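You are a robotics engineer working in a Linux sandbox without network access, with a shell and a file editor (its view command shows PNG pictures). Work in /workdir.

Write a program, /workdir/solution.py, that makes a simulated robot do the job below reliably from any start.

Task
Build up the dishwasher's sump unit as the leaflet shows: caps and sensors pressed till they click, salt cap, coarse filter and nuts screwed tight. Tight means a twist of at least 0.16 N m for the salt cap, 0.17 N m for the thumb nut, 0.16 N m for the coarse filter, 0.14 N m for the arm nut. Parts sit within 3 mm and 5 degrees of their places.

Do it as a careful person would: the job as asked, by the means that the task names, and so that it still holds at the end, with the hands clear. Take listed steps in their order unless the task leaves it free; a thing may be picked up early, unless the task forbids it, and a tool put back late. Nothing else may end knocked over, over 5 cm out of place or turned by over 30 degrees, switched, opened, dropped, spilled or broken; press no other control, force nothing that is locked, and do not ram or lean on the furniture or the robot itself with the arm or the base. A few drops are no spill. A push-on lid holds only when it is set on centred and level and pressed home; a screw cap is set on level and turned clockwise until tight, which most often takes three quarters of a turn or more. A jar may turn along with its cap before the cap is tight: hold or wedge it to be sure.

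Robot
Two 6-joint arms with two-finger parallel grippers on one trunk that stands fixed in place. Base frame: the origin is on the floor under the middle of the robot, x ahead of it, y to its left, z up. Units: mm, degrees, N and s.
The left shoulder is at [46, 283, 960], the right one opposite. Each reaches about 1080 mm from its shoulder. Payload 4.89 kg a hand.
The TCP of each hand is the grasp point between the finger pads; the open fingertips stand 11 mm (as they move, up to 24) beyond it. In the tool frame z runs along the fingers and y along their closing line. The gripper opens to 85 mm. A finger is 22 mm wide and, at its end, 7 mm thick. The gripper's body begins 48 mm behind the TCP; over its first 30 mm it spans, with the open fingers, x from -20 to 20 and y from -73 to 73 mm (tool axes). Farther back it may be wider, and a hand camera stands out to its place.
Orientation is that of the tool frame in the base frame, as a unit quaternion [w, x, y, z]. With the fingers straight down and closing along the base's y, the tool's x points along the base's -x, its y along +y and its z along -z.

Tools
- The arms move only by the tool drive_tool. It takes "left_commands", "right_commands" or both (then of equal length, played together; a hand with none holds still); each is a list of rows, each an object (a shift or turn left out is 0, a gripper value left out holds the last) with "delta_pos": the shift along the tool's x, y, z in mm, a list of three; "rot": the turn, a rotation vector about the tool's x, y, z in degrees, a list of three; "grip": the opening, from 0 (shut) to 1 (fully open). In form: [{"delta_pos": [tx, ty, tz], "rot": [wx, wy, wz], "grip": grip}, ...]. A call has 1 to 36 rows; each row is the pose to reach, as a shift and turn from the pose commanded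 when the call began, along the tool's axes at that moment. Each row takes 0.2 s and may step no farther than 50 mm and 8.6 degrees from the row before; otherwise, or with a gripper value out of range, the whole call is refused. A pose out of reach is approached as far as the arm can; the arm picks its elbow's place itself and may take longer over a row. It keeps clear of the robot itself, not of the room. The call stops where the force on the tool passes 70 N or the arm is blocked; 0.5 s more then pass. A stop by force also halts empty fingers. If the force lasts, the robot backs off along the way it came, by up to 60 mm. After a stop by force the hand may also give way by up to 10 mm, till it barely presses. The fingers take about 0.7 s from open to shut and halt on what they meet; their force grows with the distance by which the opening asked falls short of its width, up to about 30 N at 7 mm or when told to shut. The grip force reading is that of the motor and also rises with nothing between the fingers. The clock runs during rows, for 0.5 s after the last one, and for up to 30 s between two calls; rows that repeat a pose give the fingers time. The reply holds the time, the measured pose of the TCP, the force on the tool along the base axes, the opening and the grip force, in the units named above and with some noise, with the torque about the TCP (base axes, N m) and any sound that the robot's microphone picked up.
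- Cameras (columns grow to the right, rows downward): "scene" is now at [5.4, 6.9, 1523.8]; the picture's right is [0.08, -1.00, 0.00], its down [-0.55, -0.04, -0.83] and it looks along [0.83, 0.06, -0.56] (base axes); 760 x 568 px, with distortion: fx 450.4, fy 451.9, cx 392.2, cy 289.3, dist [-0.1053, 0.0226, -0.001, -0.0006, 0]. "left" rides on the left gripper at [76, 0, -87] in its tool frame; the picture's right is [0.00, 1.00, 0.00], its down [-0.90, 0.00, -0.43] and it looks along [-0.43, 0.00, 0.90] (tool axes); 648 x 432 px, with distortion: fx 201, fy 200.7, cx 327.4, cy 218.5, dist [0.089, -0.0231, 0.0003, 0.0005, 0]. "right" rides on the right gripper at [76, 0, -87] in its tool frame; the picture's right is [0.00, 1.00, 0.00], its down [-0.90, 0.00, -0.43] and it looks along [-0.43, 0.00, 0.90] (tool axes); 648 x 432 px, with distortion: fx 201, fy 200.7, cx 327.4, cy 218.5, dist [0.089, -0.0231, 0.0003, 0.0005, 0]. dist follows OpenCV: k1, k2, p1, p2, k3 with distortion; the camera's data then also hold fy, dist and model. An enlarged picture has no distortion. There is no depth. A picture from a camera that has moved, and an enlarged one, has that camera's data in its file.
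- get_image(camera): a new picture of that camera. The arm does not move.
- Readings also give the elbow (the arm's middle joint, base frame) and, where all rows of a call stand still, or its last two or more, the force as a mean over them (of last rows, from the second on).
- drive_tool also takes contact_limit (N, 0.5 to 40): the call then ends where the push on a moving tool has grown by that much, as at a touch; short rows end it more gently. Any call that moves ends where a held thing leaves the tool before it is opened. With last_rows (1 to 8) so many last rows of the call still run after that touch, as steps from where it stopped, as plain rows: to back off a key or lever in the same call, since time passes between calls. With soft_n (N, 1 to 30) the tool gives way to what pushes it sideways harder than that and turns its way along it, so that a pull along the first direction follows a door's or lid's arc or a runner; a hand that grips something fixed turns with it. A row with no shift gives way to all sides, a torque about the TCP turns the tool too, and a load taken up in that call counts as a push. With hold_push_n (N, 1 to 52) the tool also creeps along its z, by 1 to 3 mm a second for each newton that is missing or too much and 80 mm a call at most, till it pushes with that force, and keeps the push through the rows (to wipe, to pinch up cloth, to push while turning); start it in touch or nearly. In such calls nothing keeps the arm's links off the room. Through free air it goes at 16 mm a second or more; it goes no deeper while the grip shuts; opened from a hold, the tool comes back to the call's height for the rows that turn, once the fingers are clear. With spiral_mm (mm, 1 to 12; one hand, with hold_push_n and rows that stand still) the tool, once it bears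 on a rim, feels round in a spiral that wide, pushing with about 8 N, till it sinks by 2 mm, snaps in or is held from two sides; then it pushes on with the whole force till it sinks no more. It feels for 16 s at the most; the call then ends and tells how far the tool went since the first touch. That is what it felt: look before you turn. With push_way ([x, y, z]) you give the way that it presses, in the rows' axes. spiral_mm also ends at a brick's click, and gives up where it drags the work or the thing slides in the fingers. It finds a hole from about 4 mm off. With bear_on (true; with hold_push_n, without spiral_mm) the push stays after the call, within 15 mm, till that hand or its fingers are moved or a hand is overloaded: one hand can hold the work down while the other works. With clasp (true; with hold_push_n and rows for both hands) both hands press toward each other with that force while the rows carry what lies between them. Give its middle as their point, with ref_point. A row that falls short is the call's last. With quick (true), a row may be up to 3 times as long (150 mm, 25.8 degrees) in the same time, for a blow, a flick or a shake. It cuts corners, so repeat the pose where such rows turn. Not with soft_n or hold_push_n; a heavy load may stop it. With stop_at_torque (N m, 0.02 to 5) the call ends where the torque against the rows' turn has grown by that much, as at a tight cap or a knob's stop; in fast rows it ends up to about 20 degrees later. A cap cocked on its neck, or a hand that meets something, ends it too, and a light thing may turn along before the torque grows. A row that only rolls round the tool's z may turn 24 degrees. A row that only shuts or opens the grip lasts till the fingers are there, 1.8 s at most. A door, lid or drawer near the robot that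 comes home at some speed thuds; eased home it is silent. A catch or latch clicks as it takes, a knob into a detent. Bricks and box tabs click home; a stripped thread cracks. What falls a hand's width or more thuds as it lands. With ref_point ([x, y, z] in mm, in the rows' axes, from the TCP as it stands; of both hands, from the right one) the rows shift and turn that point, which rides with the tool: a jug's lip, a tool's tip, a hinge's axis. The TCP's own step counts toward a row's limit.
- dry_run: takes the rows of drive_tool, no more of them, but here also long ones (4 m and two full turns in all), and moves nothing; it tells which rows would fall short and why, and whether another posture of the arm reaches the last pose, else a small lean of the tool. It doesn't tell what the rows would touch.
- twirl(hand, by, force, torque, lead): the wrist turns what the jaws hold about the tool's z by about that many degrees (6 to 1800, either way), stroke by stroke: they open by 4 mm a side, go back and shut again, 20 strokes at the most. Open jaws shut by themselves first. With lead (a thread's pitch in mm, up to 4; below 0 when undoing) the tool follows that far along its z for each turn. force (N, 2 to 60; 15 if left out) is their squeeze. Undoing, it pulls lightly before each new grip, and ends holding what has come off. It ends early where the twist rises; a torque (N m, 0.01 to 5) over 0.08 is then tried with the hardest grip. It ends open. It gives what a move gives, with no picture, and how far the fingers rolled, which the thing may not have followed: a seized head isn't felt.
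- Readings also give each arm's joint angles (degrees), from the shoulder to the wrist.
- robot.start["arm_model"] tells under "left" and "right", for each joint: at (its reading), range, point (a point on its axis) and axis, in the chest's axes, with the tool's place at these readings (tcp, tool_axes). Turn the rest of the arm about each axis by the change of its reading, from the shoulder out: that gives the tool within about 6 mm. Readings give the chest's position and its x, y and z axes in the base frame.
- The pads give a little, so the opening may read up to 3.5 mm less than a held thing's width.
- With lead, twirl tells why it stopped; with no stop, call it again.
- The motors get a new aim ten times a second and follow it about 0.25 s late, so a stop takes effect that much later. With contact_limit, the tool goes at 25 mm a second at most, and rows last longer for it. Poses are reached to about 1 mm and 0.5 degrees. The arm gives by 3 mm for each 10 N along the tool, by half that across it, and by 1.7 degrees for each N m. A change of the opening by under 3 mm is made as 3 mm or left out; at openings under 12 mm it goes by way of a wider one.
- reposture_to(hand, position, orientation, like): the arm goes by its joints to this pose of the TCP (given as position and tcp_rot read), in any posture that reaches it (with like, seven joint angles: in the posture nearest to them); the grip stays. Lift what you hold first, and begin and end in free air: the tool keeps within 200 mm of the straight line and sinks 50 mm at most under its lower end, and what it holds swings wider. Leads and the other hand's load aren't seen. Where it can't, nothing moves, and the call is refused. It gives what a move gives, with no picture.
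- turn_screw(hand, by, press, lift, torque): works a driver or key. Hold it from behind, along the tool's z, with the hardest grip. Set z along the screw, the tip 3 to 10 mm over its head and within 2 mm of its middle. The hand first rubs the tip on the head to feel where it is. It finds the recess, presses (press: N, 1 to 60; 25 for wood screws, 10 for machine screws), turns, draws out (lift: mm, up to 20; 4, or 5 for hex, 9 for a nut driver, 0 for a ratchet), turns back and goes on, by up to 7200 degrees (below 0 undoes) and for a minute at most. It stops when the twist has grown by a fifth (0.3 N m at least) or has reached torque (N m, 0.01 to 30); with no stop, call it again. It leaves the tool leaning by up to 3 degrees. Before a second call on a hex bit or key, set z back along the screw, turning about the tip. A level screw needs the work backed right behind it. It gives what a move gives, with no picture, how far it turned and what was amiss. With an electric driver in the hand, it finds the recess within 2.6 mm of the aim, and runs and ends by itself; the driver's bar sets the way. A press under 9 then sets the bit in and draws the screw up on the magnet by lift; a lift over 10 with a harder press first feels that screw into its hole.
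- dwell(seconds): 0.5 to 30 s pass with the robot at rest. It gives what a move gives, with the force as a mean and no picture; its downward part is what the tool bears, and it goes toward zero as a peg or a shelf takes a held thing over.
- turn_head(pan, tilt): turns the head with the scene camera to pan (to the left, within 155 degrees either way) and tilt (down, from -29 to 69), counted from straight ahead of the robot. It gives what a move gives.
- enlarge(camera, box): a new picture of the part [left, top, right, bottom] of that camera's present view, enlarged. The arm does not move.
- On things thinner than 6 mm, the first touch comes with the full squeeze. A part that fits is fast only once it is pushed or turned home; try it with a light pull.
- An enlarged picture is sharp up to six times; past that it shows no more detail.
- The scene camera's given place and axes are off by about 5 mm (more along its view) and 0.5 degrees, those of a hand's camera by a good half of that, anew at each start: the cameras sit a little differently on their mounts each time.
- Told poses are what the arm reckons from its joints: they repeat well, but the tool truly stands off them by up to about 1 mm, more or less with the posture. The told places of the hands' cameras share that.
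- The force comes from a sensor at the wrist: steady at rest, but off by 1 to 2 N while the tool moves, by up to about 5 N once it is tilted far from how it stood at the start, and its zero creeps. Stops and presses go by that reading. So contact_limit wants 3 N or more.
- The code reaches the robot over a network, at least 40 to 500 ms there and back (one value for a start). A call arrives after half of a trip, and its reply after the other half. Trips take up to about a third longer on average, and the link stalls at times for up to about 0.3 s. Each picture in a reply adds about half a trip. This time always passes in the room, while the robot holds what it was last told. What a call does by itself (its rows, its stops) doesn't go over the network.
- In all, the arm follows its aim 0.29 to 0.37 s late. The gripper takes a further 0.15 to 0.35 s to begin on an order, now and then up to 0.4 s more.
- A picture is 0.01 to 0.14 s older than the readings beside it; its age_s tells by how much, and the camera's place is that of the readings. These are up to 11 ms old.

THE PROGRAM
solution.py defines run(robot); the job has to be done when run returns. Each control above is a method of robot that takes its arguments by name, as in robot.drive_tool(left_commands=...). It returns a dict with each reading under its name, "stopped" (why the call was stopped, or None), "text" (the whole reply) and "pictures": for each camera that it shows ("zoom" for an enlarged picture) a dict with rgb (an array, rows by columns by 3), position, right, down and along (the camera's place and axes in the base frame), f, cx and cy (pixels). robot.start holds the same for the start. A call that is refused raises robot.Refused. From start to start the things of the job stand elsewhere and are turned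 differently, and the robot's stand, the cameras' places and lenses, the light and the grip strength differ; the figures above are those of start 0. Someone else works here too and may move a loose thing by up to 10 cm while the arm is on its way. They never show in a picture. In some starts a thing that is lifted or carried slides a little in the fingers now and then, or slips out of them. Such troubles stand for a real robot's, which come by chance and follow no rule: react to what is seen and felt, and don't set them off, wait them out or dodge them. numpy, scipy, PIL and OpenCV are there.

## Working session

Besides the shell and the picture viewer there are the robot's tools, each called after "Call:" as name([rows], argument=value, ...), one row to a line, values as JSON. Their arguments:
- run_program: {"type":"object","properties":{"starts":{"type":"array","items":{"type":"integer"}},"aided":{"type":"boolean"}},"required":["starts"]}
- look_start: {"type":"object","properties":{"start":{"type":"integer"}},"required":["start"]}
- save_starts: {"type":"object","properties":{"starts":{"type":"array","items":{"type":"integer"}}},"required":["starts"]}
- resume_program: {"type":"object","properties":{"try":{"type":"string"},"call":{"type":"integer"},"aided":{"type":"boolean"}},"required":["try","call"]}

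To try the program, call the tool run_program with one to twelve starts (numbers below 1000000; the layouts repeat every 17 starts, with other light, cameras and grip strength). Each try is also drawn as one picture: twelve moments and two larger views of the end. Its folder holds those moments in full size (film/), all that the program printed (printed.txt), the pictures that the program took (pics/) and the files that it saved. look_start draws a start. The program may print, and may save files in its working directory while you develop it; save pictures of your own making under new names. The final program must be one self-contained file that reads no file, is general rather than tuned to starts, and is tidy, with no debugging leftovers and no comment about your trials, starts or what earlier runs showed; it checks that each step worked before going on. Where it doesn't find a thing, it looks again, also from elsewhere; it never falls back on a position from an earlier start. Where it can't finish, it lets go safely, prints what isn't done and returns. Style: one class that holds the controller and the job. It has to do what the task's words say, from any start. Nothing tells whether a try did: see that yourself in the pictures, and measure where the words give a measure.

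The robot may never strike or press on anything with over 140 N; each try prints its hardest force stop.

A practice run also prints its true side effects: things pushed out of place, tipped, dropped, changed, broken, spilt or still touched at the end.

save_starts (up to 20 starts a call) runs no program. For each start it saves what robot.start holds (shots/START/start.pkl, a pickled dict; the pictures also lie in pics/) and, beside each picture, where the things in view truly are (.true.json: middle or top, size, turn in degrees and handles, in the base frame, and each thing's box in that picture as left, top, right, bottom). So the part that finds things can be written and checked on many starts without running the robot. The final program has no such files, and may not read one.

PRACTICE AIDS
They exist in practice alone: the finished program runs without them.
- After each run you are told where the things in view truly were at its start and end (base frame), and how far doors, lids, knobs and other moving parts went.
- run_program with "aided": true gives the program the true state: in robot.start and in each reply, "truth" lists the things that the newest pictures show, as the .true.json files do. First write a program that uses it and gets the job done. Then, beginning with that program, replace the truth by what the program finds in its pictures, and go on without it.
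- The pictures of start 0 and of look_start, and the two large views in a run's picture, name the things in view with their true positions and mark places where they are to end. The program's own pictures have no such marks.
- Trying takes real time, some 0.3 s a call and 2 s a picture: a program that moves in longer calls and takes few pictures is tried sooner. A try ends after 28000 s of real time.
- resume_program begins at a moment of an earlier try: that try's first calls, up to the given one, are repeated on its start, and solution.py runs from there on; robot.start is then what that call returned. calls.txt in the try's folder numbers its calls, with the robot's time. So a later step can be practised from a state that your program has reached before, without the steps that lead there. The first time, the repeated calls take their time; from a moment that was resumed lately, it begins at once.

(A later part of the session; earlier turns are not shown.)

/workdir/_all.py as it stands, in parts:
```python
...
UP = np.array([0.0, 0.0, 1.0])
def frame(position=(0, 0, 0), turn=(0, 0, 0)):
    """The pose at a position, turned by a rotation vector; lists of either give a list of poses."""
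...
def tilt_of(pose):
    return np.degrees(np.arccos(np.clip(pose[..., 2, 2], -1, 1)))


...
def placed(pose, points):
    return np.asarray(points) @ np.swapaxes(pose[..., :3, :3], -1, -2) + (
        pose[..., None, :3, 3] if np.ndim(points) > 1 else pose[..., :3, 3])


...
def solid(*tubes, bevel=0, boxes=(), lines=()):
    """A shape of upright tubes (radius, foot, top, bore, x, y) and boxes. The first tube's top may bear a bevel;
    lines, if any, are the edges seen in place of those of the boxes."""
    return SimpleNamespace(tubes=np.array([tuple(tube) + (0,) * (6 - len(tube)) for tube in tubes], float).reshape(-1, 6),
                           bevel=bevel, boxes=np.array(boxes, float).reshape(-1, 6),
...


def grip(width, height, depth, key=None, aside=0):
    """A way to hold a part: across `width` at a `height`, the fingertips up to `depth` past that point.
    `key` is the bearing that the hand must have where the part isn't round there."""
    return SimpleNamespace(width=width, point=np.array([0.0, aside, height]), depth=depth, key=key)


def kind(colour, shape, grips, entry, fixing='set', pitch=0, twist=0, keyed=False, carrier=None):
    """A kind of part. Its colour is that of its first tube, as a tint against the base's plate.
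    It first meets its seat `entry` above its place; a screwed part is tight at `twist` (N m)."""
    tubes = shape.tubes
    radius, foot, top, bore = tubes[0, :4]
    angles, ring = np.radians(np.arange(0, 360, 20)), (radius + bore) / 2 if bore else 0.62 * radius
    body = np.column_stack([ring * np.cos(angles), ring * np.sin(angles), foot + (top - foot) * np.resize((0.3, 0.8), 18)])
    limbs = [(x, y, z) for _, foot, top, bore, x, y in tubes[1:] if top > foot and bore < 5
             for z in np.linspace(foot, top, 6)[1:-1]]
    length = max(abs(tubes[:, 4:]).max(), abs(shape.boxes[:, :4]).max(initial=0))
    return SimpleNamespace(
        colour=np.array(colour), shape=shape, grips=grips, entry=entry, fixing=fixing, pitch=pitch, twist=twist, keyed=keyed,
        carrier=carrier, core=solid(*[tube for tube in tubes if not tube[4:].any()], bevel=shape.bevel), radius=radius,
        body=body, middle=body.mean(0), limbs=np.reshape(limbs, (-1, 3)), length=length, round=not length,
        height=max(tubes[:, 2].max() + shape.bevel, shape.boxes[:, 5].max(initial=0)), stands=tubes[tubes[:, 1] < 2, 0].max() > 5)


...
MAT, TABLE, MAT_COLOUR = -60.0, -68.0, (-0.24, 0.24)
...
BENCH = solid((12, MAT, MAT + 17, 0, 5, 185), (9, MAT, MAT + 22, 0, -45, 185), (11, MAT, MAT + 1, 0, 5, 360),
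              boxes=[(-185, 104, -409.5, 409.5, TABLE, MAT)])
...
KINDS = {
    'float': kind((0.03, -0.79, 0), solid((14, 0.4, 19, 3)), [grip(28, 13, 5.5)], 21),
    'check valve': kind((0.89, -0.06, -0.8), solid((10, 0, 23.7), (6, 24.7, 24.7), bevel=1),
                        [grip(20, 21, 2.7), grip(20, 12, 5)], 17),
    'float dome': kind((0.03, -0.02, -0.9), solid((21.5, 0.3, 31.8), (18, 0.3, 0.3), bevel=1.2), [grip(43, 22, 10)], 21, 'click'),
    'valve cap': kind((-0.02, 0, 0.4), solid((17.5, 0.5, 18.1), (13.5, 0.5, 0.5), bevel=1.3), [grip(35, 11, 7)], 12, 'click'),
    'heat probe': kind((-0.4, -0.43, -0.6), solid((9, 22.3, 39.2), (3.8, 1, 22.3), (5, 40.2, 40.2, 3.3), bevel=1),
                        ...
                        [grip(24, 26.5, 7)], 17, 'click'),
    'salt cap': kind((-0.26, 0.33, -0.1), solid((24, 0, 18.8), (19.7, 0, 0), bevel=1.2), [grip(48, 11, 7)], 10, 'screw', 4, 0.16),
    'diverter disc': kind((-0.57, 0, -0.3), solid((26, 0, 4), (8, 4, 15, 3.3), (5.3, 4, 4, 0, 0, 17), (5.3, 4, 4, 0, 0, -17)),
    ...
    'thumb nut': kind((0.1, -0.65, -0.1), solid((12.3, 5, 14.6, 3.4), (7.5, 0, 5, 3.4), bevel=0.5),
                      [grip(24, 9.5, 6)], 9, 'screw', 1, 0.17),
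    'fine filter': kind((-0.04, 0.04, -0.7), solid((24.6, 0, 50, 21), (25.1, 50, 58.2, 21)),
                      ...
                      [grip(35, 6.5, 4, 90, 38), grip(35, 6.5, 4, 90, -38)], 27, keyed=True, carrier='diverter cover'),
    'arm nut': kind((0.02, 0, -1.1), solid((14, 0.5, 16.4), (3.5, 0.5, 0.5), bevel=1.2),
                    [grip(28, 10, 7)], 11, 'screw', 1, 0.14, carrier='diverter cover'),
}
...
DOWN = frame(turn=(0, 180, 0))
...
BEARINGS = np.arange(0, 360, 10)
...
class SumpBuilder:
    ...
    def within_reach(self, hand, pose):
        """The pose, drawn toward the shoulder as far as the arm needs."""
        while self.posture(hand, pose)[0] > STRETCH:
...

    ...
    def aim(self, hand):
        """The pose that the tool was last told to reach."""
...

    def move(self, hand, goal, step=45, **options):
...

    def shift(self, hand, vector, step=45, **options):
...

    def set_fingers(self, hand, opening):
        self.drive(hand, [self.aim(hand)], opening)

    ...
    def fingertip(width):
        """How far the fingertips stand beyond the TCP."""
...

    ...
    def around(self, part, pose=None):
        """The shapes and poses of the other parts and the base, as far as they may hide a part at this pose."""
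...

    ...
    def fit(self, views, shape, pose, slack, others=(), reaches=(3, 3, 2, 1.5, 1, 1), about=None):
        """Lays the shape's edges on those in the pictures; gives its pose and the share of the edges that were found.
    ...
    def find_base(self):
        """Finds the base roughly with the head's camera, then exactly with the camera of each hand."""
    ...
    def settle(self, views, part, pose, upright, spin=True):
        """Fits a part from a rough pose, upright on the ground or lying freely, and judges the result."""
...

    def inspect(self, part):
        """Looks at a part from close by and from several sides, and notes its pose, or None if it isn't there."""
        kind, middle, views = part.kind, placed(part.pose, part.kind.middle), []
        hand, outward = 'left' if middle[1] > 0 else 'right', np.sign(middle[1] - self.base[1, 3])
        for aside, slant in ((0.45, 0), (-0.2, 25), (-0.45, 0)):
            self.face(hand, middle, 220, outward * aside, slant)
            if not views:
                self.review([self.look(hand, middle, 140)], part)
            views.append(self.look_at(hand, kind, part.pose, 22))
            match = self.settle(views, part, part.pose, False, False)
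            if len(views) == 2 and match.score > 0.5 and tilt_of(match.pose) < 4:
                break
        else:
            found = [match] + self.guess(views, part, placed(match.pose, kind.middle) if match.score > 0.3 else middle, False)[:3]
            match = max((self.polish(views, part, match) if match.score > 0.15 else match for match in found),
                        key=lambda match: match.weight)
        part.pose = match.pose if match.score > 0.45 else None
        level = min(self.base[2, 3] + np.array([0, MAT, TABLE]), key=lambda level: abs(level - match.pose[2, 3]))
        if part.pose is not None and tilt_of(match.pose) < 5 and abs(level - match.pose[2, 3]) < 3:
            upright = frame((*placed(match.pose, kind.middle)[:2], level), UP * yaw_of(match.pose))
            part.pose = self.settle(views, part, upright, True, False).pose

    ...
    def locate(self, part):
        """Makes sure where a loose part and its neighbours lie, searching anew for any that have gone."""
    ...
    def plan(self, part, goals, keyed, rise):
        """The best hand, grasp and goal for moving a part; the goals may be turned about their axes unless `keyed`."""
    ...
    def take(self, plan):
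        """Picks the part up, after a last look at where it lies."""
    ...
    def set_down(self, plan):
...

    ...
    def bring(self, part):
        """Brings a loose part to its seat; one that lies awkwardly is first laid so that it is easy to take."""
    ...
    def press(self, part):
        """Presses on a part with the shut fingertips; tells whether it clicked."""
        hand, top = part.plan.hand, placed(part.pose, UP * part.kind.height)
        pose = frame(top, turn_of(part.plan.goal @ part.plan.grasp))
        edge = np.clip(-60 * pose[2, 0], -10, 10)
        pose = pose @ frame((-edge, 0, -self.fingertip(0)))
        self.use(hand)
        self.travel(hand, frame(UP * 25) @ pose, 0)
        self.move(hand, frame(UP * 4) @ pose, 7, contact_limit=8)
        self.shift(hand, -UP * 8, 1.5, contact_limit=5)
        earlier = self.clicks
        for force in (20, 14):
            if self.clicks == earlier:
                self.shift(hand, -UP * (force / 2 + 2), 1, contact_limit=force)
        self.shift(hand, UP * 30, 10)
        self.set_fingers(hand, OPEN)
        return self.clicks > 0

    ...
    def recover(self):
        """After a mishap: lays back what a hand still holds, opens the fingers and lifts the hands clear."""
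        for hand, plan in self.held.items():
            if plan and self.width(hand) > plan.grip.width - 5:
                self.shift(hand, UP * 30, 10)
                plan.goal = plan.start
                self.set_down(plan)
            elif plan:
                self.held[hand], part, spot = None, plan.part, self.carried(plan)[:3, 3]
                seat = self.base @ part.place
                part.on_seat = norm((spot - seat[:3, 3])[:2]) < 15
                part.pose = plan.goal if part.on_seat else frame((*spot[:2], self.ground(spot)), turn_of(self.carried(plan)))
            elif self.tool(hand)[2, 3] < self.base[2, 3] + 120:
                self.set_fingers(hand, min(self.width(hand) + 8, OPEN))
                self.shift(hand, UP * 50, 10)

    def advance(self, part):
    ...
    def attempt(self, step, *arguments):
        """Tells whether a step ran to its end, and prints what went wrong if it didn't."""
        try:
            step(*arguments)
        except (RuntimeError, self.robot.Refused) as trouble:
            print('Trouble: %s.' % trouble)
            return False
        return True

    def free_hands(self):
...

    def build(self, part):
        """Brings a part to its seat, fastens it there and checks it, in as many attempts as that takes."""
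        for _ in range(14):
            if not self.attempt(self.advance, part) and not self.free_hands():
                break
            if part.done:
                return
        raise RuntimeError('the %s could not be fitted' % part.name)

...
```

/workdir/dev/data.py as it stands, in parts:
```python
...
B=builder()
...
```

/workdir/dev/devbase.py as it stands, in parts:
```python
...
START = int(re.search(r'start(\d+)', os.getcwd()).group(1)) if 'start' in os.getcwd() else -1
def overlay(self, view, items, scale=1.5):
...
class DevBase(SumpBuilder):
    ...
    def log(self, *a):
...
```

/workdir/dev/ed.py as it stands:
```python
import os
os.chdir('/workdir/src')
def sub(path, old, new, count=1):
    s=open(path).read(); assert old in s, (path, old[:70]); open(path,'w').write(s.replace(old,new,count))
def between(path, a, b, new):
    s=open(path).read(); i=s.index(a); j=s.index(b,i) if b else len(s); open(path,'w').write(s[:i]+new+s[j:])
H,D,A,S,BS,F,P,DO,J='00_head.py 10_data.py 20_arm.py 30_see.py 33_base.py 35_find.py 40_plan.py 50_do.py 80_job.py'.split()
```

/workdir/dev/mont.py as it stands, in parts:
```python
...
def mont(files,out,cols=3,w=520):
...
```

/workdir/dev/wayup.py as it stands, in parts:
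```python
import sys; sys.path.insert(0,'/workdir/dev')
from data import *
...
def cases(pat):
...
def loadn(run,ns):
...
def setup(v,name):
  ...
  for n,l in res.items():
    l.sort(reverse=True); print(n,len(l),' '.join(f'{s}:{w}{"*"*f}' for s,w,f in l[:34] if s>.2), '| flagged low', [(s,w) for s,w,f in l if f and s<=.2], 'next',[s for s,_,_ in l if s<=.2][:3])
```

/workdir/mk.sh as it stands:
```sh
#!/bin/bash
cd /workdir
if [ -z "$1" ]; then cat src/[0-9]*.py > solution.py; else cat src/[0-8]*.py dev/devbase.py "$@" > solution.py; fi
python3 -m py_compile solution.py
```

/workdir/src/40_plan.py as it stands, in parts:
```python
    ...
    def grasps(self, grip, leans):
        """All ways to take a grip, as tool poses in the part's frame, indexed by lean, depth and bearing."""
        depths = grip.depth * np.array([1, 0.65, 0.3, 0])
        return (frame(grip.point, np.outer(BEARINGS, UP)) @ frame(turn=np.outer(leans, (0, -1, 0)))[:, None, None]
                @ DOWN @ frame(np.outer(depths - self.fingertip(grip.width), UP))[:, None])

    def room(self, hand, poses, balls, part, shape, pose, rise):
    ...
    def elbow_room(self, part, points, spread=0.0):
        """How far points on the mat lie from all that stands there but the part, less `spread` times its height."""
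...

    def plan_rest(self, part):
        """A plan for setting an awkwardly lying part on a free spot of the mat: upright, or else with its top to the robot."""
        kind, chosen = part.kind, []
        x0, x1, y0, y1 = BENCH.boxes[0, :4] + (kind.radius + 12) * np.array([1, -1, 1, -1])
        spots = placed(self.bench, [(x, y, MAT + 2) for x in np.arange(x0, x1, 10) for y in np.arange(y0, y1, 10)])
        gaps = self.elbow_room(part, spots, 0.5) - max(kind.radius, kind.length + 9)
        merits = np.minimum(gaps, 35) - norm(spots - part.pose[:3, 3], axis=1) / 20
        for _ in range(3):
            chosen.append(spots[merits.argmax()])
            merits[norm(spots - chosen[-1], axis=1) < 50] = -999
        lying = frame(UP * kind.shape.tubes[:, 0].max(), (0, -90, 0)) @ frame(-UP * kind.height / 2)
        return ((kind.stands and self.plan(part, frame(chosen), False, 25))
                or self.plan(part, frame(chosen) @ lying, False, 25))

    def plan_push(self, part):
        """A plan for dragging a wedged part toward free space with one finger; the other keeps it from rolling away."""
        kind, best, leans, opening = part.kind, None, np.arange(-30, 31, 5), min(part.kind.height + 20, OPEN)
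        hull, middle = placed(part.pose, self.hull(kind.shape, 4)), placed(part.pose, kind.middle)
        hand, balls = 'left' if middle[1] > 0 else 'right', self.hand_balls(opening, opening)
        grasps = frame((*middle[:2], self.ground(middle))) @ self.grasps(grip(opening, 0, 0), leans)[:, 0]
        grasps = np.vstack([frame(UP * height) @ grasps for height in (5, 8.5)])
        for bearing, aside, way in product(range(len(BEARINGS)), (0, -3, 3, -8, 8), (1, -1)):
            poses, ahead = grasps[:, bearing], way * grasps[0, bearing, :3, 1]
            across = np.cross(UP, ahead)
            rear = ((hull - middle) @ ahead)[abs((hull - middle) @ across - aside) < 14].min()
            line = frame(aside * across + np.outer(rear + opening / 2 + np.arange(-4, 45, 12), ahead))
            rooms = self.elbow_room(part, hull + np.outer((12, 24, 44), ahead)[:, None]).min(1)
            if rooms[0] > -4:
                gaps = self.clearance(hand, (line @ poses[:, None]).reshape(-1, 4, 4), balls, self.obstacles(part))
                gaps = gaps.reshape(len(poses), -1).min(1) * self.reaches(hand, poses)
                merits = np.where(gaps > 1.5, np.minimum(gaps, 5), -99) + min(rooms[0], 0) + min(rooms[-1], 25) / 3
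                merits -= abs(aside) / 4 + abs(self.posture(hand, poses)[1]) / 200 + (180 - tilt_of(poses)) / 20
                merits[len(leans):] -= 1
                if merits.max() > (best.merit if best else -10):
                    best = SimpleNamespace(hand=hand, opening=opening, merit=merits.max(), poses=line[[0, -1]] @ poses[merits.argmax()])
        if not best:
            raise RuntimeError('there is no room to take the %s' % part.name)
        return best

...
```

```bash
cd /workdir; export OMP_NUM_THREADS=1; cat > /tmp/e.py <<'E'
exec(open('/workdir/dev/ed.py').read())
sub(D,'''keyed=False, carrier=None):''','''keyed=False, carrier=None, underside=0):''')
sub(D,'''a screwed part is tight at `twist` (N m)."""''','''a screwed part is tight at `twist` (N m).
    `underside` is the radius of the rim that tells when it stands on its head."""''')
sub(D,'''        carrier=carrier, core=''','''        underside=underside and solid((underside, tubes[1, 1], tubes[1, 1])),
        carrier=carrier, core=''')
sub(D,'''(18, 0.3, 0.3), bevel=1.2), [grip(43, 22, 10)], 21, 'click'),''','''(18, 0.3, 0.3), bevel=1.2),
                       [grip(43, 22, 10)], 21, 'click', underside=18.7),''')
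sub(D,'''(13.5, 0.5, 0.5), bevel=1.3), [grip(35, 11, 7)], 12, 'click'),''','''(14.7, 0.5, 0.5), bevel=1.3),
                      [grip(35, 11, 7)], 12, 'click', underside=14.7),''')
sub(D,'''(19.7, 0, 0), bevel=1.2), [grip(48, 11, 7)], 10, 'screw', 4, 0.16),''','''(20.5, 0, 0), bevel=1.2),
                     [grip(48, 11, 7)], 10, 'screw', 4, 0.16, underside=20.5),''')
sub(D,'''9, 'screw', 1, 0.17),''','''9, 'screw', 1, 0.17, underside=7.5),''')
sub(D,'''(3.5, 0.5, 0.5), bevel=1.2),''','''(5.1, 0.5, 0.5), bevel=1.2),''')
sub(D,'''0.14, carrier='diverter cover'),''','''0.14, carrier='diverter cover', underside=5.1),''')
sub(F,'''        part.pose = match.pose if match.score > 0.45 else None
''','''        found = match.score > 0.45
        if kind.underside and abs(match.pose[2, 2]) > 0.8:
            match = self.right_way_up(views, part, match)
        part.pose = match.pose if found else None
''')
sub(F,'''    def inspect(self, part):''','''    def right_way_up(self, views, part, match):
        """The match or the same turned over, whichever agrees with whether the part's underside shows."""
        other = self.settle(views, part, match.pose @ frame(2 * part.kind.middle) @ DOWN, False)
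        standing, overturned = sorted((match, other), key=lambda match: tilt_of(match.pose))
        share = self.fit(views, part.kind.underside, overturned.pose, np.zeros(6), self.around(part, match.pose), (1.2,))[1]
        return overturned if share > 0.38 else standing

    def inspect(self, part):''')
E
python3 /tmp/e.py; cat > /tmp/w5.py <<'E'
import sys; sys.path.insert(0,'/workdir/dev')
from wayup import *
res=collections.defaultdict(list); fit=B.fit; last=[0]
def f(*a,**k):
    r=fit(*a,**k); last[0]=r[1]; return r
B.fit=f
for pat in ('015_*','016_*','018_*'):
    for run,name,a,b,r in cases(pat):
        k=KINDS[name]
        if r is None or 8<r[1]<172 or not k.underside: continue
        vs=loadn(run,range(a,b+1)); part=setup(vs[0],name)
        pose=B.base@frame(r[0])@(DOWN if r[1]>90 else np.eye(4)); m=B.settle(vs,part,pose,False,False)
        m2=B.right_way_up(vs,part,m)
        res[name].append((round(last[0],2),run[4:].replace('start','')+'/'+str(a),int(r[1]>90),round(m2.score,2)))
for n,l in res.items():
    l.sort(reverse=True); hi=[x for x in l if x[0]>.38]; print(n,len(l),len(hi),' '.join(f'{s}:{w}{"*"*f}({q})' for s,w,f,q in hi[-6:]), '| flagged low', [(s,w) for s,w,f,_ in l if f and s<=.38], 'next',[(float(s),w) for s,w,_,_ in l if s<=.38][:3])
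E
python3 /tmp/w5.py
```

```text
float dome 21 1 0.39:9/65(0.25) | flagged low [] next [(0.36, '29/74'), (0.33, '33/54'), (0.33, '15/58')]
valve cap 27 2 0.75:7/133*(0.48) 0.71:7/141*(0.52) | flagged low [] next [(0.16, '20/84'), (0.14, '20/31'), (0.11, '4/71')]
salt cap 50 28 0.86:14/301(0.79) 0.86:14/203(0.79) 0.86:14/197(0.79) 0.85:14/283(0.79) 0.83:14/295(0.78) 0.83:14/191(0.79) | flagged low [] next [(0.12, '62/88'), (0.12, '62/108'), (0.12, '25/157')]
thumb nut 61 12 0.53:32/1706*(0.57) 0.49:14/380(0.55) 0.44:14/384(0.57) 0.41:15/239(0.57) 0.41:15/236(0.55) 0.4:32/1730(0.55) | flagged low [] next [(0.18, '25/211'), (0.16, '29/188'), (0.16, '25/190')]
arm nut 26 5 0.78:32/1923(0.71) 0.75:32/1911(0.65) 0.75:32/1905(0.76) 0.73:32/1889*(0.75) 0.72:32/1893(0.76) | flagged low [] next [(0.19, '9/251'), (0.19, '20/216'), (0.16, '25/379')]
```

```bash
cd /workdir; export OMP_NUM_THREADS=1; cat > /tmp/w6.py <<'E'
import sys; sys.path.insert(0,'/workdir/dev')
from wayup import *
ims=[]
for pat in ('014_*','015_*','016_*','018_*'):
    for run,name,a,b,r in cases(pat):
        k=KINDS[name]
        if r is None or 8<r[1]<172 or name!='float dome': continue
        try: vs=loadn(run,range(a,b+1)); part=setup(vs[0],name)
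        except Exception: continue
        pose=B.base@frame(r[0]); m=B.settle(vs,part,pose,False,False)
        o=B.settle(vs,part,m.pose@frame(2*k.middle)@DOWN,False)
        print(run,round(m.score,2),round(o.score,2),[round(float(B.fit(vs,solid((q,.3,.3)),o.pose,np.zeros(6),(),(1.2,))[1]),2) for q in (17.5,18,18.4,18.7,19.2)],end=' | ')
        if len(ims)<2: ims.append(overlay(vs[0],[(k.shape,o.pose)])); ims.append(vs[1].rgb[:,:,::-1])
mont(ims,'/tmp/m.png',2,500)
E
python3 /tmp/w6.py | sed 's/_start/\//g'
```

```text
015/0 0.88 0.33 [0.2, 0.26, 0.3, 0.28, 0.33] | 015/11 0.91 0.31 [0.03, 0.04, 0.03, 0.04, 0.14] | 015/4 0.88 0.26 [0.03, 0.07, 0.16, 0.23, 0.36] | 015/9 0.88 0.25 [0.22, 0.33, 0.38, 0.39, 0.36] | 016/18 0.87 0.31 [0.03, 0.05, 0.09, 0.12, 0.26] | 016/19 0.89 0.26 [0.09, 0.07, 0.11, 0.16, 0.32] | 016/20 0.87 0.36 [0.19, 0.16, 0.18, 0.16, 0.17] | 016/23 0.92 0.29 [0.11, 0.13, 0.14, 0.19, 0.41] | 016/27 0.89 0.22 [0.15, 0.21, 0.26, 0.26, 0.31] | 016/29 0.88 0.25 [0.24, 0.32, 0.35, 0.36, 0.34] | 016/33 0.87 0.31 [0.17, 0.23, 0.27, 0.33, 0.34] | 016/62 0.85 0.29 [0.14, 0.15, 0.15, 0.15, 0.25] | 018/13 0.87 0.22 [0.13, 0.23, 0.26, 0.28, 0.27] | 018/14 0.87 0.3 [0.16, 0.21, 0.22, 0.24, 0.28] | 018/15 0.89 0.31 [0.12, 0.21, 0.27, 0.33, 0.39] | 018/22 0.88 0.28 [0.15, 0.21, 0.23, 0.23, 0.33] | 018/22 0.88 0.29 [0.16, 0.2, 0.24, 0.29, 0.37] | 018/25 0.87 0.29 [0.17, 0.21, 0.22, 0.26, 0.31] | 018/32 0.9 0.24 [0.17, 0.26, 0.3, 0.3, 0.34] | 018/32 0.9 0.32 [0.16, 0.24, 0.29, 0.3, 0.33] | 018/7 0.89 0.37 [0.1, 0.1, 0.1, 0.11, 0.2] | 
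```

View /tmp/m.png

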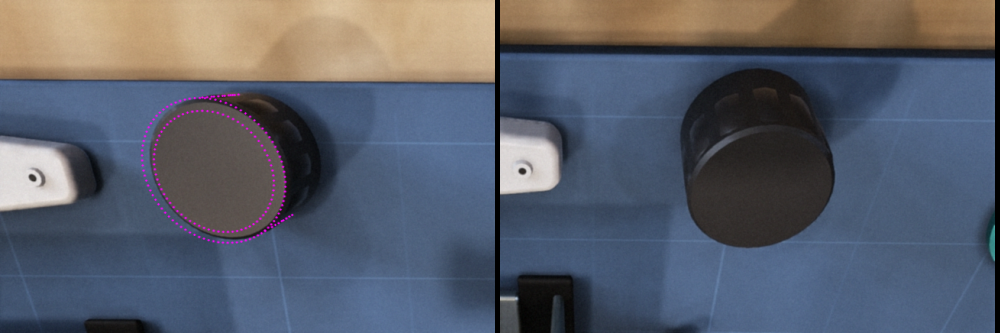

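```bash
cd /workdir; export OMP_NUM_THREADS=1; cat > /tmp/e.py <<'E'
exec(open('/workdir/dev/ed.py').read())
sub(F,'''        other = self.settle(views, part, match.pose @ frame(2 * part.kind.middle) @ DOWN, False)
''','''        shape = part.kind.shape
        other = self.settle(views, part, match.pose @ frame(UP * (shape.tubes[0, 1:3].sum() + shape.bevel)) @ DOWN, False)
''')
sub(F,'''overturned if share > 0.38 else standing''','''overturned if share > 0.3 and overturned.score > 0.4 else standing''')
E
python3 /tmp/e.py; sed -i 's/x\[0\]>.38/x[0]>.3/; s/s<=.38/s<=.3/g' /tmp/w5.py; python3 /tmp/w5.py
```

```text
float dome 21 0  | flagged low [] next [(0.17, '20/74'), (0.16, '25/94'), (0.16, '0/65')]
valve cap 27 2 0.75:7/133*(0.48) 0.71:7/141*(0.52) | flagged low [] next [(0.11, '4/71'), (0.1, '25/105'), (0.1, '20/84')]
salt cap 50 28 0.86:14/301(0.79) 0.86:14/283(0.79) 0.86:14/203(0.79) 0.86:14/197(0.79) 0.83:14/295(0.78) 0.83:14/191(0.79) | flagged low [] next [(0.13, '25/157'), (0.12, '62/88'), (0.12, '62/108')]
thumb nut 61 12 0.53:32/1706*(0.57) 0.5:14/380(0.55) 0.46:14/384(0.57) 0.44:15/236(0.55) 0.42:32/1730(0.55) 0.42:15/239(0.56) | flagged low [] next [(0.18, '25/211'), (0.16, '29/188'), (0.16, '25/190')]
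arm nut 26 5 0.78:32/1923(0.7) 0.75:32/1911(0.65) 0.75:32/1905(0.76) 0.73:32/1889*(0.75) 0.72:32/1893(0.76) | flagged low [] next [(0.2, '9/251'), (0.18, '25/379'), (0.17, '20/216')]
```

```bash
cd /workdir; export OMP_NUM_THREADS=1; cat > /tmp/w7.py <<'E'
import sys; sys.path.insert(0,'/workdir/dev')
from wayup import *
def show(p): return '-' if not p else f'{p.hand[0]}{180-tilt_of(p.start@p.grasp):.0f}/{180-tilt_of(p.goal@p.grasp):.0f}m{p.merit:.0f}'
v=loadn('018_start32',[1889])[0]; setup(v,'arm nut'); print(B.base[:3,3])
for name in ('salt cap','thumb nut','arm nut','valve cap','float dome'):
    part=next(p for p in B.parts if p.name==name); k=part.kind; keep=part.pose
    B.parts[16].pose=None
    lying = frame(UP * k.shape.tubes[:, 0].max(), (0, -90, 0)) @ frame(-UP * k.height / 2)
    for xy in ((60,280),(-30,280),(-140,280)):
        part.pose=B.base@frame((*xy,MAT+k.height))@DOWN; out=[]; t=time.time()
        for h in (0,45,-45,90,-90):
            goal=B.base@frame((*xy,MAT+2),UP*h)@lying; start=part.pose
            p=B.plan(part,[goal],False,25); part.pose=frame(-UP*2)@goal
            q=B.plan(part,[B.base@frame((*xy,MAT+2))],False,25); part.pose=start
            out.append(f'{h}: {show(p)} {show(q)}')
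        print(name,xy,' | '.join(out),round(time.time()-t))
    part.pose=keep
E
python3 /tmp/w7.py
```

```text
[880.3   -0.6  807.86]
salt cap (60, 280) 0: - l50/40m7 | 45: - l30/60m7 | -45: - l60/30m7 | 90: l40/50m3 - | -90: - l60/30m7 3
salt cap (-30, 280) 0: - l50/40m7 | 45: l50/41m1 l60/30m7 | -45: - l60/30m7 | 90: l40/50m3 l30/60m7 | -90: l40/51m2 l60/30m7 3
salt cap (-140, 280) 0: l50/40m2 l50/40m7 | 45: l40/50m3 l50/40m7 | -45: l40/50m3 l50/40m7 | 90: l40/50m3 l60/30m7 | -90: l40/50m3 l60/30m7 5
thumb nut (60, 280) 0: - l50/40m7 | 45: - l30/60m5 | -45: - l50/40m7 | 90: - - | -90: - l50/40m7 2
thumb nut (-30, 280) 0: - l50/40m7 | 45: - l50/40m7 | -45: - l50/40m7 | 90: - l41/50m3 | -90: - l50/40m7 2
thumb nut (-140, 280) 0: - l50/40m7 | 45: - l50/40m7 | -45: - l50/40m7 | 90: - l50/40m7 | -90: - l50/40m7 3
arm nut (60, 280) 0: - l50/40m7 | 45: - l30/60m5 | -45: - l50/40m7 | 90: l40/50m2 - | -90: - l50/40m7 2
arm nut (-30, 280) 0: - l50/40m7 | 45: - l50/40m7 | -45: - l50/40m7 | 90: l40/50m2 l41/50m3 | -90: - l50/40m7 3
arm nut (-140, 280) 0: - l50/40m7 | 45: l40/50m2 l50/40m7 | -45: - l50/40m7 | 90: l40/50m2 l50/40m7 | -90: l40/50m2 l50/40m7 4
valve cap (60, 280) 0: - l50/40m7 | 45: - l30/60m7 | -45: - l60/30m7 | 90: l40/50m2 - | -90: - l60/30m7 2
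valve cap (-30, 280) 0: - l50/40m7 | 45: l50/41m-0 l60/30m7 | -45: - l60/30m7 | 90: l40/50m3 l41/50m5 | -90: l40/51m0 l60/30m7 3
valve cap (-140, 280) 0: l50/40m1 l50/40m8 | 45: l40/50m3 l50/40m7 | -45: l50/40m1 l50/40m7 | 90: l40/50m3 l60/30m8 | -90: l40/50m3 l60/30m8 4
float dome (60, 280) 0: - l50/40m8 | 45: - l30/60m8 | -45: - l50/40m8 | 90: l50/40m4 - | -90: l60/31m-4 l40/50m8 2
float dome (-30, 280) 0: - l50/40m8 | 45: l50/41m3 l50/40m8 | -45: - l50/40m8 | 90: l50/40m4 l20/70m8 | -90: l50/41m3 l50/40m8 3
float dome (-140, 280) 0: l50/40m4 l50/40m8 | 45: l50/40m4 l50/40m8 | -45: l50/40m4 l50/40m8 | 90: l50/40m4 l50/40m8 | -90: l50/40m4 l50/40m8 4
```

```bash
cd /workdir; export OMP_NUM_THREADS=1; cat > /tmp/e.py <<'E'
exec(open('/workdir/dev/ed.py').read())
between(D,'def grip(','def kind(','''def grip(width, height, depth, key=None, aside=0, corner=0):
    """A way to hold a part: across `width` at a `height`, the fingertips up to `depth` past that point.
    `key` is the bearing that the hand must have where the part isn't round there.
    A leaning hand holds it `corner` off the middle of its pads, toward their lower corner."""
    return SimpleNamespace(width=width, point=np.array([0.0, aside, height]), depth=depth, key=key, corner=corner)


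''')
sub(D,'''[grip(24, 9.5, 6)], 9,''','''[grip(24, 9.5, 6), grip(24, 9.5, 0, corner=5)], 9,''')
sub(P,'''        return (frame(grip.point, np.outer(BEARINGS, UP)) @ frame(turn=np.outer(leans, (0, -1, 0)))[:, None, None]
                @ DOWN @ frame(np.outer(depths - self.fingertip(grip.width), UP))[:, None])
''','''        leaning = frame(turn=np.outer(leans, (0, -1, 0))) @ DOWN @ frame(np.outer(np.sign(leans), (grip.corner, 0, 0)))
        reaching = frame(np.outer(depths - self.fingertip(grip.width), UP))
        return frame(grip.point, np.outer(BEARINGS, UP)) @ leaning[:, None, None] @ reaching[:, None]
''')
between(P,'    def plan_rest(','    def plan_push(','''    def plan_rest(self, part):
        """A plan for setting an awkwardly lying part on a free spot of the mat: upright, or else on its side."""
        kind, overturned, chosen = part.kind, tilt_of(part.pose) > 135, []
        x0, x1, y0, y1 = BENCH.boxes[0, :4] + (kind.radius + 12) * np.array([1, -1, 1, -1])
        spots = placed(self.bench, [(x, y, MAT + 2) for x in np.arange(x0, x1, 10) for y in np.arange(y0, y1, 10)])
        gaps = self.elbow_room(part, spots, 0.5) - max(kind.radius, kind.length + 9)
        merits = np.minimum(gaps, 35) - norm(spots - part.pose[:3, 3], axis=1) / 20 - overturned * spots[:, 0] / 8
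        for _ in range(3):
            chosen.append(spots[merits.argmax()])
            merits[norm(spots - chosen[-1], axis=1) < 50] = -999
        lying = frame(UP * kind.shape.tubes[:, 0].max(), (0, -90, 0)) @ frame(-UP * kind.height / 2)
        headings = (0, 90, -90) if overturned else (0,)
        return ((kind.stands and self.plan(part, frame(chosen), False, 25))
                or self.plan(part, [frame(spot, UP * heading) @ lying for spot in chosen for heading in headings], False, 25))

''')
E
python3 /tmp/e.py; cat > /tmp/w8.py <<'E'
import sys; sys.path.insert(0,'/workdir/dev')
from wayup import *
def show(p): return '-' if not p else f'{p.hand[0]}{180-tilt_of(p.start@p.grasp):.0f}/{180-tilt_of(p.goal@p.grasp):.0f}m{p.merit:.0f}c{p.grip.corner} ->{(inv(B.base)@p.goal)[:2,3].round()} t{tilt_of(p.goal):.0f}'
for run,n,name in (('018_start32',1889,'arm nut'),('018_start32',1548,'salt cap'),('018_start32',1678,'thumb nut'),('018_start14',173,'salt cap'),('018_start14',374,'thumb nut'),('018_start14',384,'thumb nut'),('018_start15',236,'thumb nut'),('018_start7',133,'valve cap')):
    r=[c for c in cases(run) if c[2]==n][0]; vs=loadn(run,range(n,r[3]+1)); part=setup(vs[0],name); r=r[4]
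    pose=B.base@frame(r[0])@(DOWN if r[1]>90 else np.eye(4)); part.pose=B.right_way_up(vs,part,B.settle(vs,part,pose,False,False)).pose
    out=[]; t=time.time(); at=(inv(B.base)@part.pose)[:3,3].round()
    for _ in range(3):
        p=B.plan_rest(part); out.append(show(p))
        if not p: break
        part.pose=frame(-2*UP)@p.goal
        if tilt_of(part.pose)<5: break
    print(run,name,at,' | '.join(out),round(time.time()-t))
E
python3 /tmp/w8.py; sed -i 's/(grip.corner, 0, 0)/(-grip.corner, 0, 0)/' src/40_plan.py; python3 /tmp/w8.py | grep thumb
```

```text
018_start32 arm nut [ 76. 213. -42.] l40/50m2c0 ->[-159.  325.] t90 | l50/40m7c0 ->[-159.  276.] t0 3
018_start32 salt cap [  69. -206.  -40.] r40/50m3c0 ->[  -9. -364.] t90 | r60/30m7c0 ->[ -19. -314.] t0 2
018_start32 thumb nut [-55. 438. -52.] l50/40m4c5 ->[-154.  284.] t90 | l50/40m7c0 ->[-151.  284.] t0 3
018_start14 salt cap [  24. -316.  -40.] r40/50m3c0 ->[ -49. -374.] t90 | r60/30m7c0 ->[ -59. -324.] t0 3
018_start14 thumb nut [-28.  65.  15.] - 1
018_start14 thumb nut [-76.  50.  15.] l50/40m4c5 ->[-153.  254.] t90 | l50/40m7c0 ->[-151.  254.] t0 4
018_start15 thumb nut [  7. 289. -45.] l50/40m4c5 ->[-153.  285.] t90 | l50/40m7c0 ->[-151.  285.] t0 3
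018_start7 valve cap [ -20. -191.  -40.] r40/50m2c0 ->[ -75. -310.] t90 | r40/50m6c0 ->[ -75. -301.] t0 3
018_start32 thumb nut [-55. 438. -52.] - 0
018_start14 thumb nut [-28.  65.  15.] - 1
018_start14 thumb nut [-76.  50.  15.] - 1
018_start15 thumb nut [  7. 289. -45.] - 0
```

```bash
cd /workdir; sed -i 's/(-grip.corner, 0, 0)/(grip.corner, 0, 0)/' src/40_plan.py; for d in runs/01[5678]_*; do [ -f $d/log.txt ] && awk -v d=${d#runs/} '/^\* =====/{p=$4" "$5} /^#.*left the tool/{match($0,/\[[^]]*\] stopped/); print d, p, $3, substr($0,RSTART,RLENGTH-8)} /^\* MISHAP.*slipped/{print d,p,"slipped(in_hand)"}' $d/log.txt; done; grep -c "^\* lower" runs/01[56]_*/log.txt | tr '\n' ' '
```

```text
015_start4 valve cap r9 [  9.  -59.   45.9]
016_start29 thumb nut l3 [-159.   339.2  -34.7]
016_start33 thumb nut l13 
018_start14 salt cap r15 [-13.9 -51.2  45.3]
018_start14 thumb nut l15 [ 22.8 300.7  24.6]
018_start14 thumb nut l3 [ 26.9 311.5 -34.8]
018_start22 heat probe l3 [ 47.  -32.2  76.4]
018_start22 thumb nut l4 [-14.1 341.6 -27.2]
018_start32 thumb nut l25 [-99.  318.5  44.9]
018_start7 thumb nut l16 [ -2.  309.5  26.4]
runs/015_start0/log.txt:25 runs/015_start11/log.txt:20 runs/015_start4/log.txt:23 runs/015_start9/log.txt:26 runs/016_start18/log.txt:24 runs/016_start19/log.txt:26 runs/016_start20/log.txt:25 runs/016_start23/log.txt:21 runs/016_start27/log.txt:26 runs/016_start29/log.txt:42 runs/016_start33/log.txt:26 runs/016_start62/log.txt:21 
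```

```bash
cd /workdir; for d in 016_start29 016_start33 018_start14 018_start22 018_start32 018_start7; do echo "== $d"; grep -B7 -E '^#.*left the tool|MISHAP.*slip' runs/$d/log.txt | grep -E '^#|fit thumb' | grep -B4 -E 'left the tool' | grep -vE '^--' | sed -E 's/T-?[0-9.]+ //; s/stopped in row ([0-9]+).*/@\1 LEFT/' | cut -c1-130 | tail -$([ $d = 018_start14 ] && echo 10 || echo 5); done; grep -h 'left the tool' runs/0{06,07,08,09,10,11,12,13,14}_*/log.txt | grep -c '^#'
```

```text
== 016_start29
#559 t952 l4 cont=6 p[780.7 481.8 776.8] F[-0.2, -0.1, 0.7] w34.0/0.1  
#560 t954 l1  p[780.7 481.9 776.8] F[-0.6, -0.2, 0.9] w23.6/40.3  
   fit thumb nut v[186] d[ 0.2  -0.14  0.15] r[ 0.  -0.2 -0. ] s0.80 n72 at [-97.2 381.5 -59.9] t0.1 y-0
   fit thumb nut v[186] d[-0.93 -0.01  0.98] r[ 0.  -0.1  0. ] s0.85 n73 at [-98.  381.2 -58.9] t0.2 y-0
#562 t956 l3  p[780.5 481.5 821.9] F[-1.0, -0.3, -0.1] w0.0/31.8 [-159.   339.2  -34.7] @3 LEFT
== 016_start33
#713 t1350 l1  p[800.  443.4 776.6] F[-0.8, 0.6, 0.4] w23.1/36.8  
   fit thumb nut v[135] d[0.11 0.1  0.09] r[-0.  -0.2  0. ] s0.74 n72 at [-130.3  294.8  -60.2] t0.2 y150
   fit thumb nut v[135] d[-0.5   0.04  0.8 ] r[ 0.  -0.6 -0. ] s0.78 n69 at [-130.7  294.8  -59.4] t0.8 y150
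#715 t1353 l3  p[800.2 443.5 820.9] F[-1.0, 0.6, -1.2] w23.1/36.4 [-92.5 252.8 -35.9] 
#716 t1355 l13  p[826.3 370.5 881.6] F[-0.9, 0.1, 0.2] w0.0/27.5 [-66.5 179.9  24.8] heard: thud | @6 LEFT
== 018_start14
#866 t1741 l1  p[916.8 410.5 774.6] F[1.4, 0.9, -0.2] w23.6/29.5  
   fit thumb nut v[333] d[-0.03  0.17  0.09] r[-0.  -0.2 -0. ] s0.75 n74 at [ 86.4 361.  -60.1] t0.2 y-0
   fit thumb nut v[333] d[-0.39  0.03  0.64] r[-0.  -0.5 -0. ] s0.77 n73 at [ 86.1 361.  -59.5] t0.7 y-0
#868 t1743 l3  p[916.7 411.6 819.3] F[1.1, 0.8, -0.6] w23.6/30.3 [ 23.7 320.2 -35.4] 
#869 t1744 l15  p[915.7 392.1 879.3] F[1.1, 0.9, -0.8] w0.0/24.2 [ 22.8 300.7  24.6] @4 LEFT
#880 t1760 l4 cont=6 p[919.4 403.1 775.9] F[1.1, 0.4, -0.9] w33.6/0.1  
#881 t1761 l1  p[919.5 403.1 776. ] F[1.0, 0.9, -1.2] w24.0/29.5  
   fit thumb nut v[339] d[-0.25  0.05  0.05] r[ 0.  -0.1 -0. ] s0.74 n75 at [ 89.6 353.4 -60.2] t0.2 y0
   fit thumb nut v[339] d[-0.19  0.    0.35] r[ 0.  -0.7  0. ] s0.76 n75 at [ 89.5 353.4 -59.8] t0.9 y0
#883 t1763 l3  p[919.4 403.1 821.4] F[0.5, 1.0, -0.9] w0.0/24.1 [ 26.9 311.5 -34.8] @3 LEFT
== 018_start22
#3549 t8332 l1  p[777.8 433.7 776.3] F[-0.9, -0.6, 1.3] w23.8/24.9  
   fit thumb nut v[2139] d[0.43 0.02 0.12] r[-0.  -0.2 -0. ] s0.78 n76 at [-51.5 384.1 -59.7] t0.0 y60
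   fit thumb nut v[2139] d[-0.41 -0.01  0.65] r[-0.  -0.5 -0. ] s0.82 n74 at [-51.8 384.  -59.1] t0.5 y60
#3551 t8334 l3  p[777.6 433.5 821.8] F[-0.5, -0.5, 0.0] w23.8/0.1 [-13.8 341.8 -34.2] 
#3552 t8335 l4  p[777.3 433.3 828.8] F[-0.4, -1.4, 0.3] w0.0/20.4 [-14.1 341.6 -27.2] @1 LEFT
== 018_start32
#2686 t6674 l1  p[839.8 392.9 774.7] F[-2.8, -1.2, 0.7] w23.2/41.3  
   fit thumb nut v[1660] d[0.06 0.18 0.03] r[-0.  -0.1  0. ] s0.77 n74 at [-47.4 392.2 -59.9] t0.1 y0
   fit thumb nut v[1660] d[ 1.7   0.02 -2.81] r[-0.  -9.5 -0. ] s0.71 n71 at [-44.2 392.8 -62.6] t9.6 y0
#2688 t6676 l3  p[839.7 393.1 819.7] F[-3.0, -1.0, -0.8] w23.2/41.9 [-109.   350.6  -34.9] 
#2689 t6678 l25  p[848.  361.9 899.8] F[-3.0, -0.7, -0.2] w0.0/32.0 [-99.  318.5  44.9] @6 LEFT
== 018_start7
#644 t1183 l1  p[792.3 458.5 775. ] F[0.1, -0.4, 0.2] w23.2/26.6  
   fit thumb nut v[287] d[0.01 0.27 0.06] r[ 0.  -0.1  0. ] s0.74 n72 at [-40.9 408.3 -59.5] t0.2 y-0
   fit thumb nut v[287] d[-0.21  0.05  0.37] r[ 0.  -0.6  0. ] s0.76 n72 at [-41.  408.3 -59.2] t0.8 y-0
#646 t1185 l3  p[792.3 458.4 820.3] F[0.5, -0.1, -1.0] w23.2/27.2 [ -2.8 366.2 -34.2] 
#647 t1186 l16  p[793.  401.6 880.9] F[0.1, -0.7, -0.8] w0.0/20.3 [ -2.  309.5  26.4] @5 LEFT
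2grep: runs/007_*/log.txt: No such file or directory
grep: runs/008_*/log.txt: No such file or directory
```

```bash
cd /workdir; export OMP_NUM_THREADS=1; cat > /tmp/e.py <<'E'
exec(open('/workdir/dev/ed.py').read())
sub(J,'''        for _ in range(14):
            if not self.attempt(self.advance, part) and not self.free_hands():
                break
            if part.done:
                return
        raise''','''        searches = 0
        for _ in range(14):
            if not self.attempt(self.advance, part):
                searches += part.pose is None
                if not self.free_hands() or searches > 1:
                    break
            if part.done:
                return
        raise''')
sub(J,'''                self.shift(hand, UP * 30, 10)
                plan.goal''','''                self.lift(hand, 30)
                plan.goal''')
sub(J,'''                self.shift(hand, UP * 50, 10)
''','''                self.lift(hand, 50)
''')
sub(J,"except (RuntimeError, self.robot.Refused)","except (RuntimeError, ValueError, self.robot.Refused)")
sub(A,'''    def set_fingers(''','''    def lift(self, hand, height):
        self.move(hand, self.within_reach(hand, frame(UP * height) @ self.aim(hand)), 10)

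    def set_fingers(''')
E
python3 /tmp/e.py; cat > dev/t_flip.py <<'E'
ONLY = {}
class Dev(DevBase):
    def set_on(self, plan):
        plan.goal = plan.start; self.set_down(plan); plan.part.done = True
    def overturn(self, part):
        k = part.kind
        self.locate(part)
        while tilt_of(part.pose) > 5:
            self.bring(part); self.locate(part)
        x0, x1, y0, y1 = BENCH.boxes[0, :4] + (k.radius + 12) * np.array([1, -1, 1, -1])
        spots = placed(self.bench, [(x, y, MAT + 2) for x in np.arange(x0, x1, 10) for y in np.arange(y0, y1, 10)])
        merits = np.minimum(self.elbow_room(part, spots, 0.5) - k.radius, 45) - norm(spots - part.pose[:3, 3], axis=1) / 30 - spots[:, 0] / 10
        chosen = []
        for _ in range(3):
            chosen.append(spots[merits.argmax()]); merits[norm(spots - chosen[-1], axis=1) < 50] = -999
        lying = frame(UP * k.shape.tubes[:, 0].max(), (0, 90, 0)) @ frame(-UP * k.height / 2)
        plan = self.plan(part, frame(chosen) @ lying, False, 25); self.take(plan); self.set_down(plan); self.locate(part)
        goals = [frame(part.pose[:2, 3].tolist() + [self.base[2, 3] + MAT + 2 + k.height]) @ DOWN]
        plan = self.plan(part, goals, False, 25)
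        if not plan: raise RuntimeError('no overturn plan')
        self.take(plan); self.set_down(plan); self.log('* OVERTURNED')
    def build_all(self):
        self.find_base(); self.attempt(self.find_parts)
        for i in ((9, 6, 16), (10, 2, 3))[START % 2]:
            part = self.parts[i]; self.log('* =====', i, part.name, 'call', self.ncall, 't', round(self.state['time']))
            if not self.attempt(self.overturn, part): self.free_hands()
            part.pose = None; part.done = False
            for _ in range(7):
                if not self.attempt(self.bring, part): self.free_hands()
                if part.done or part.pose is None: break
E
./mk.sh dev/t_flip.py
```

```text
(no output)
```

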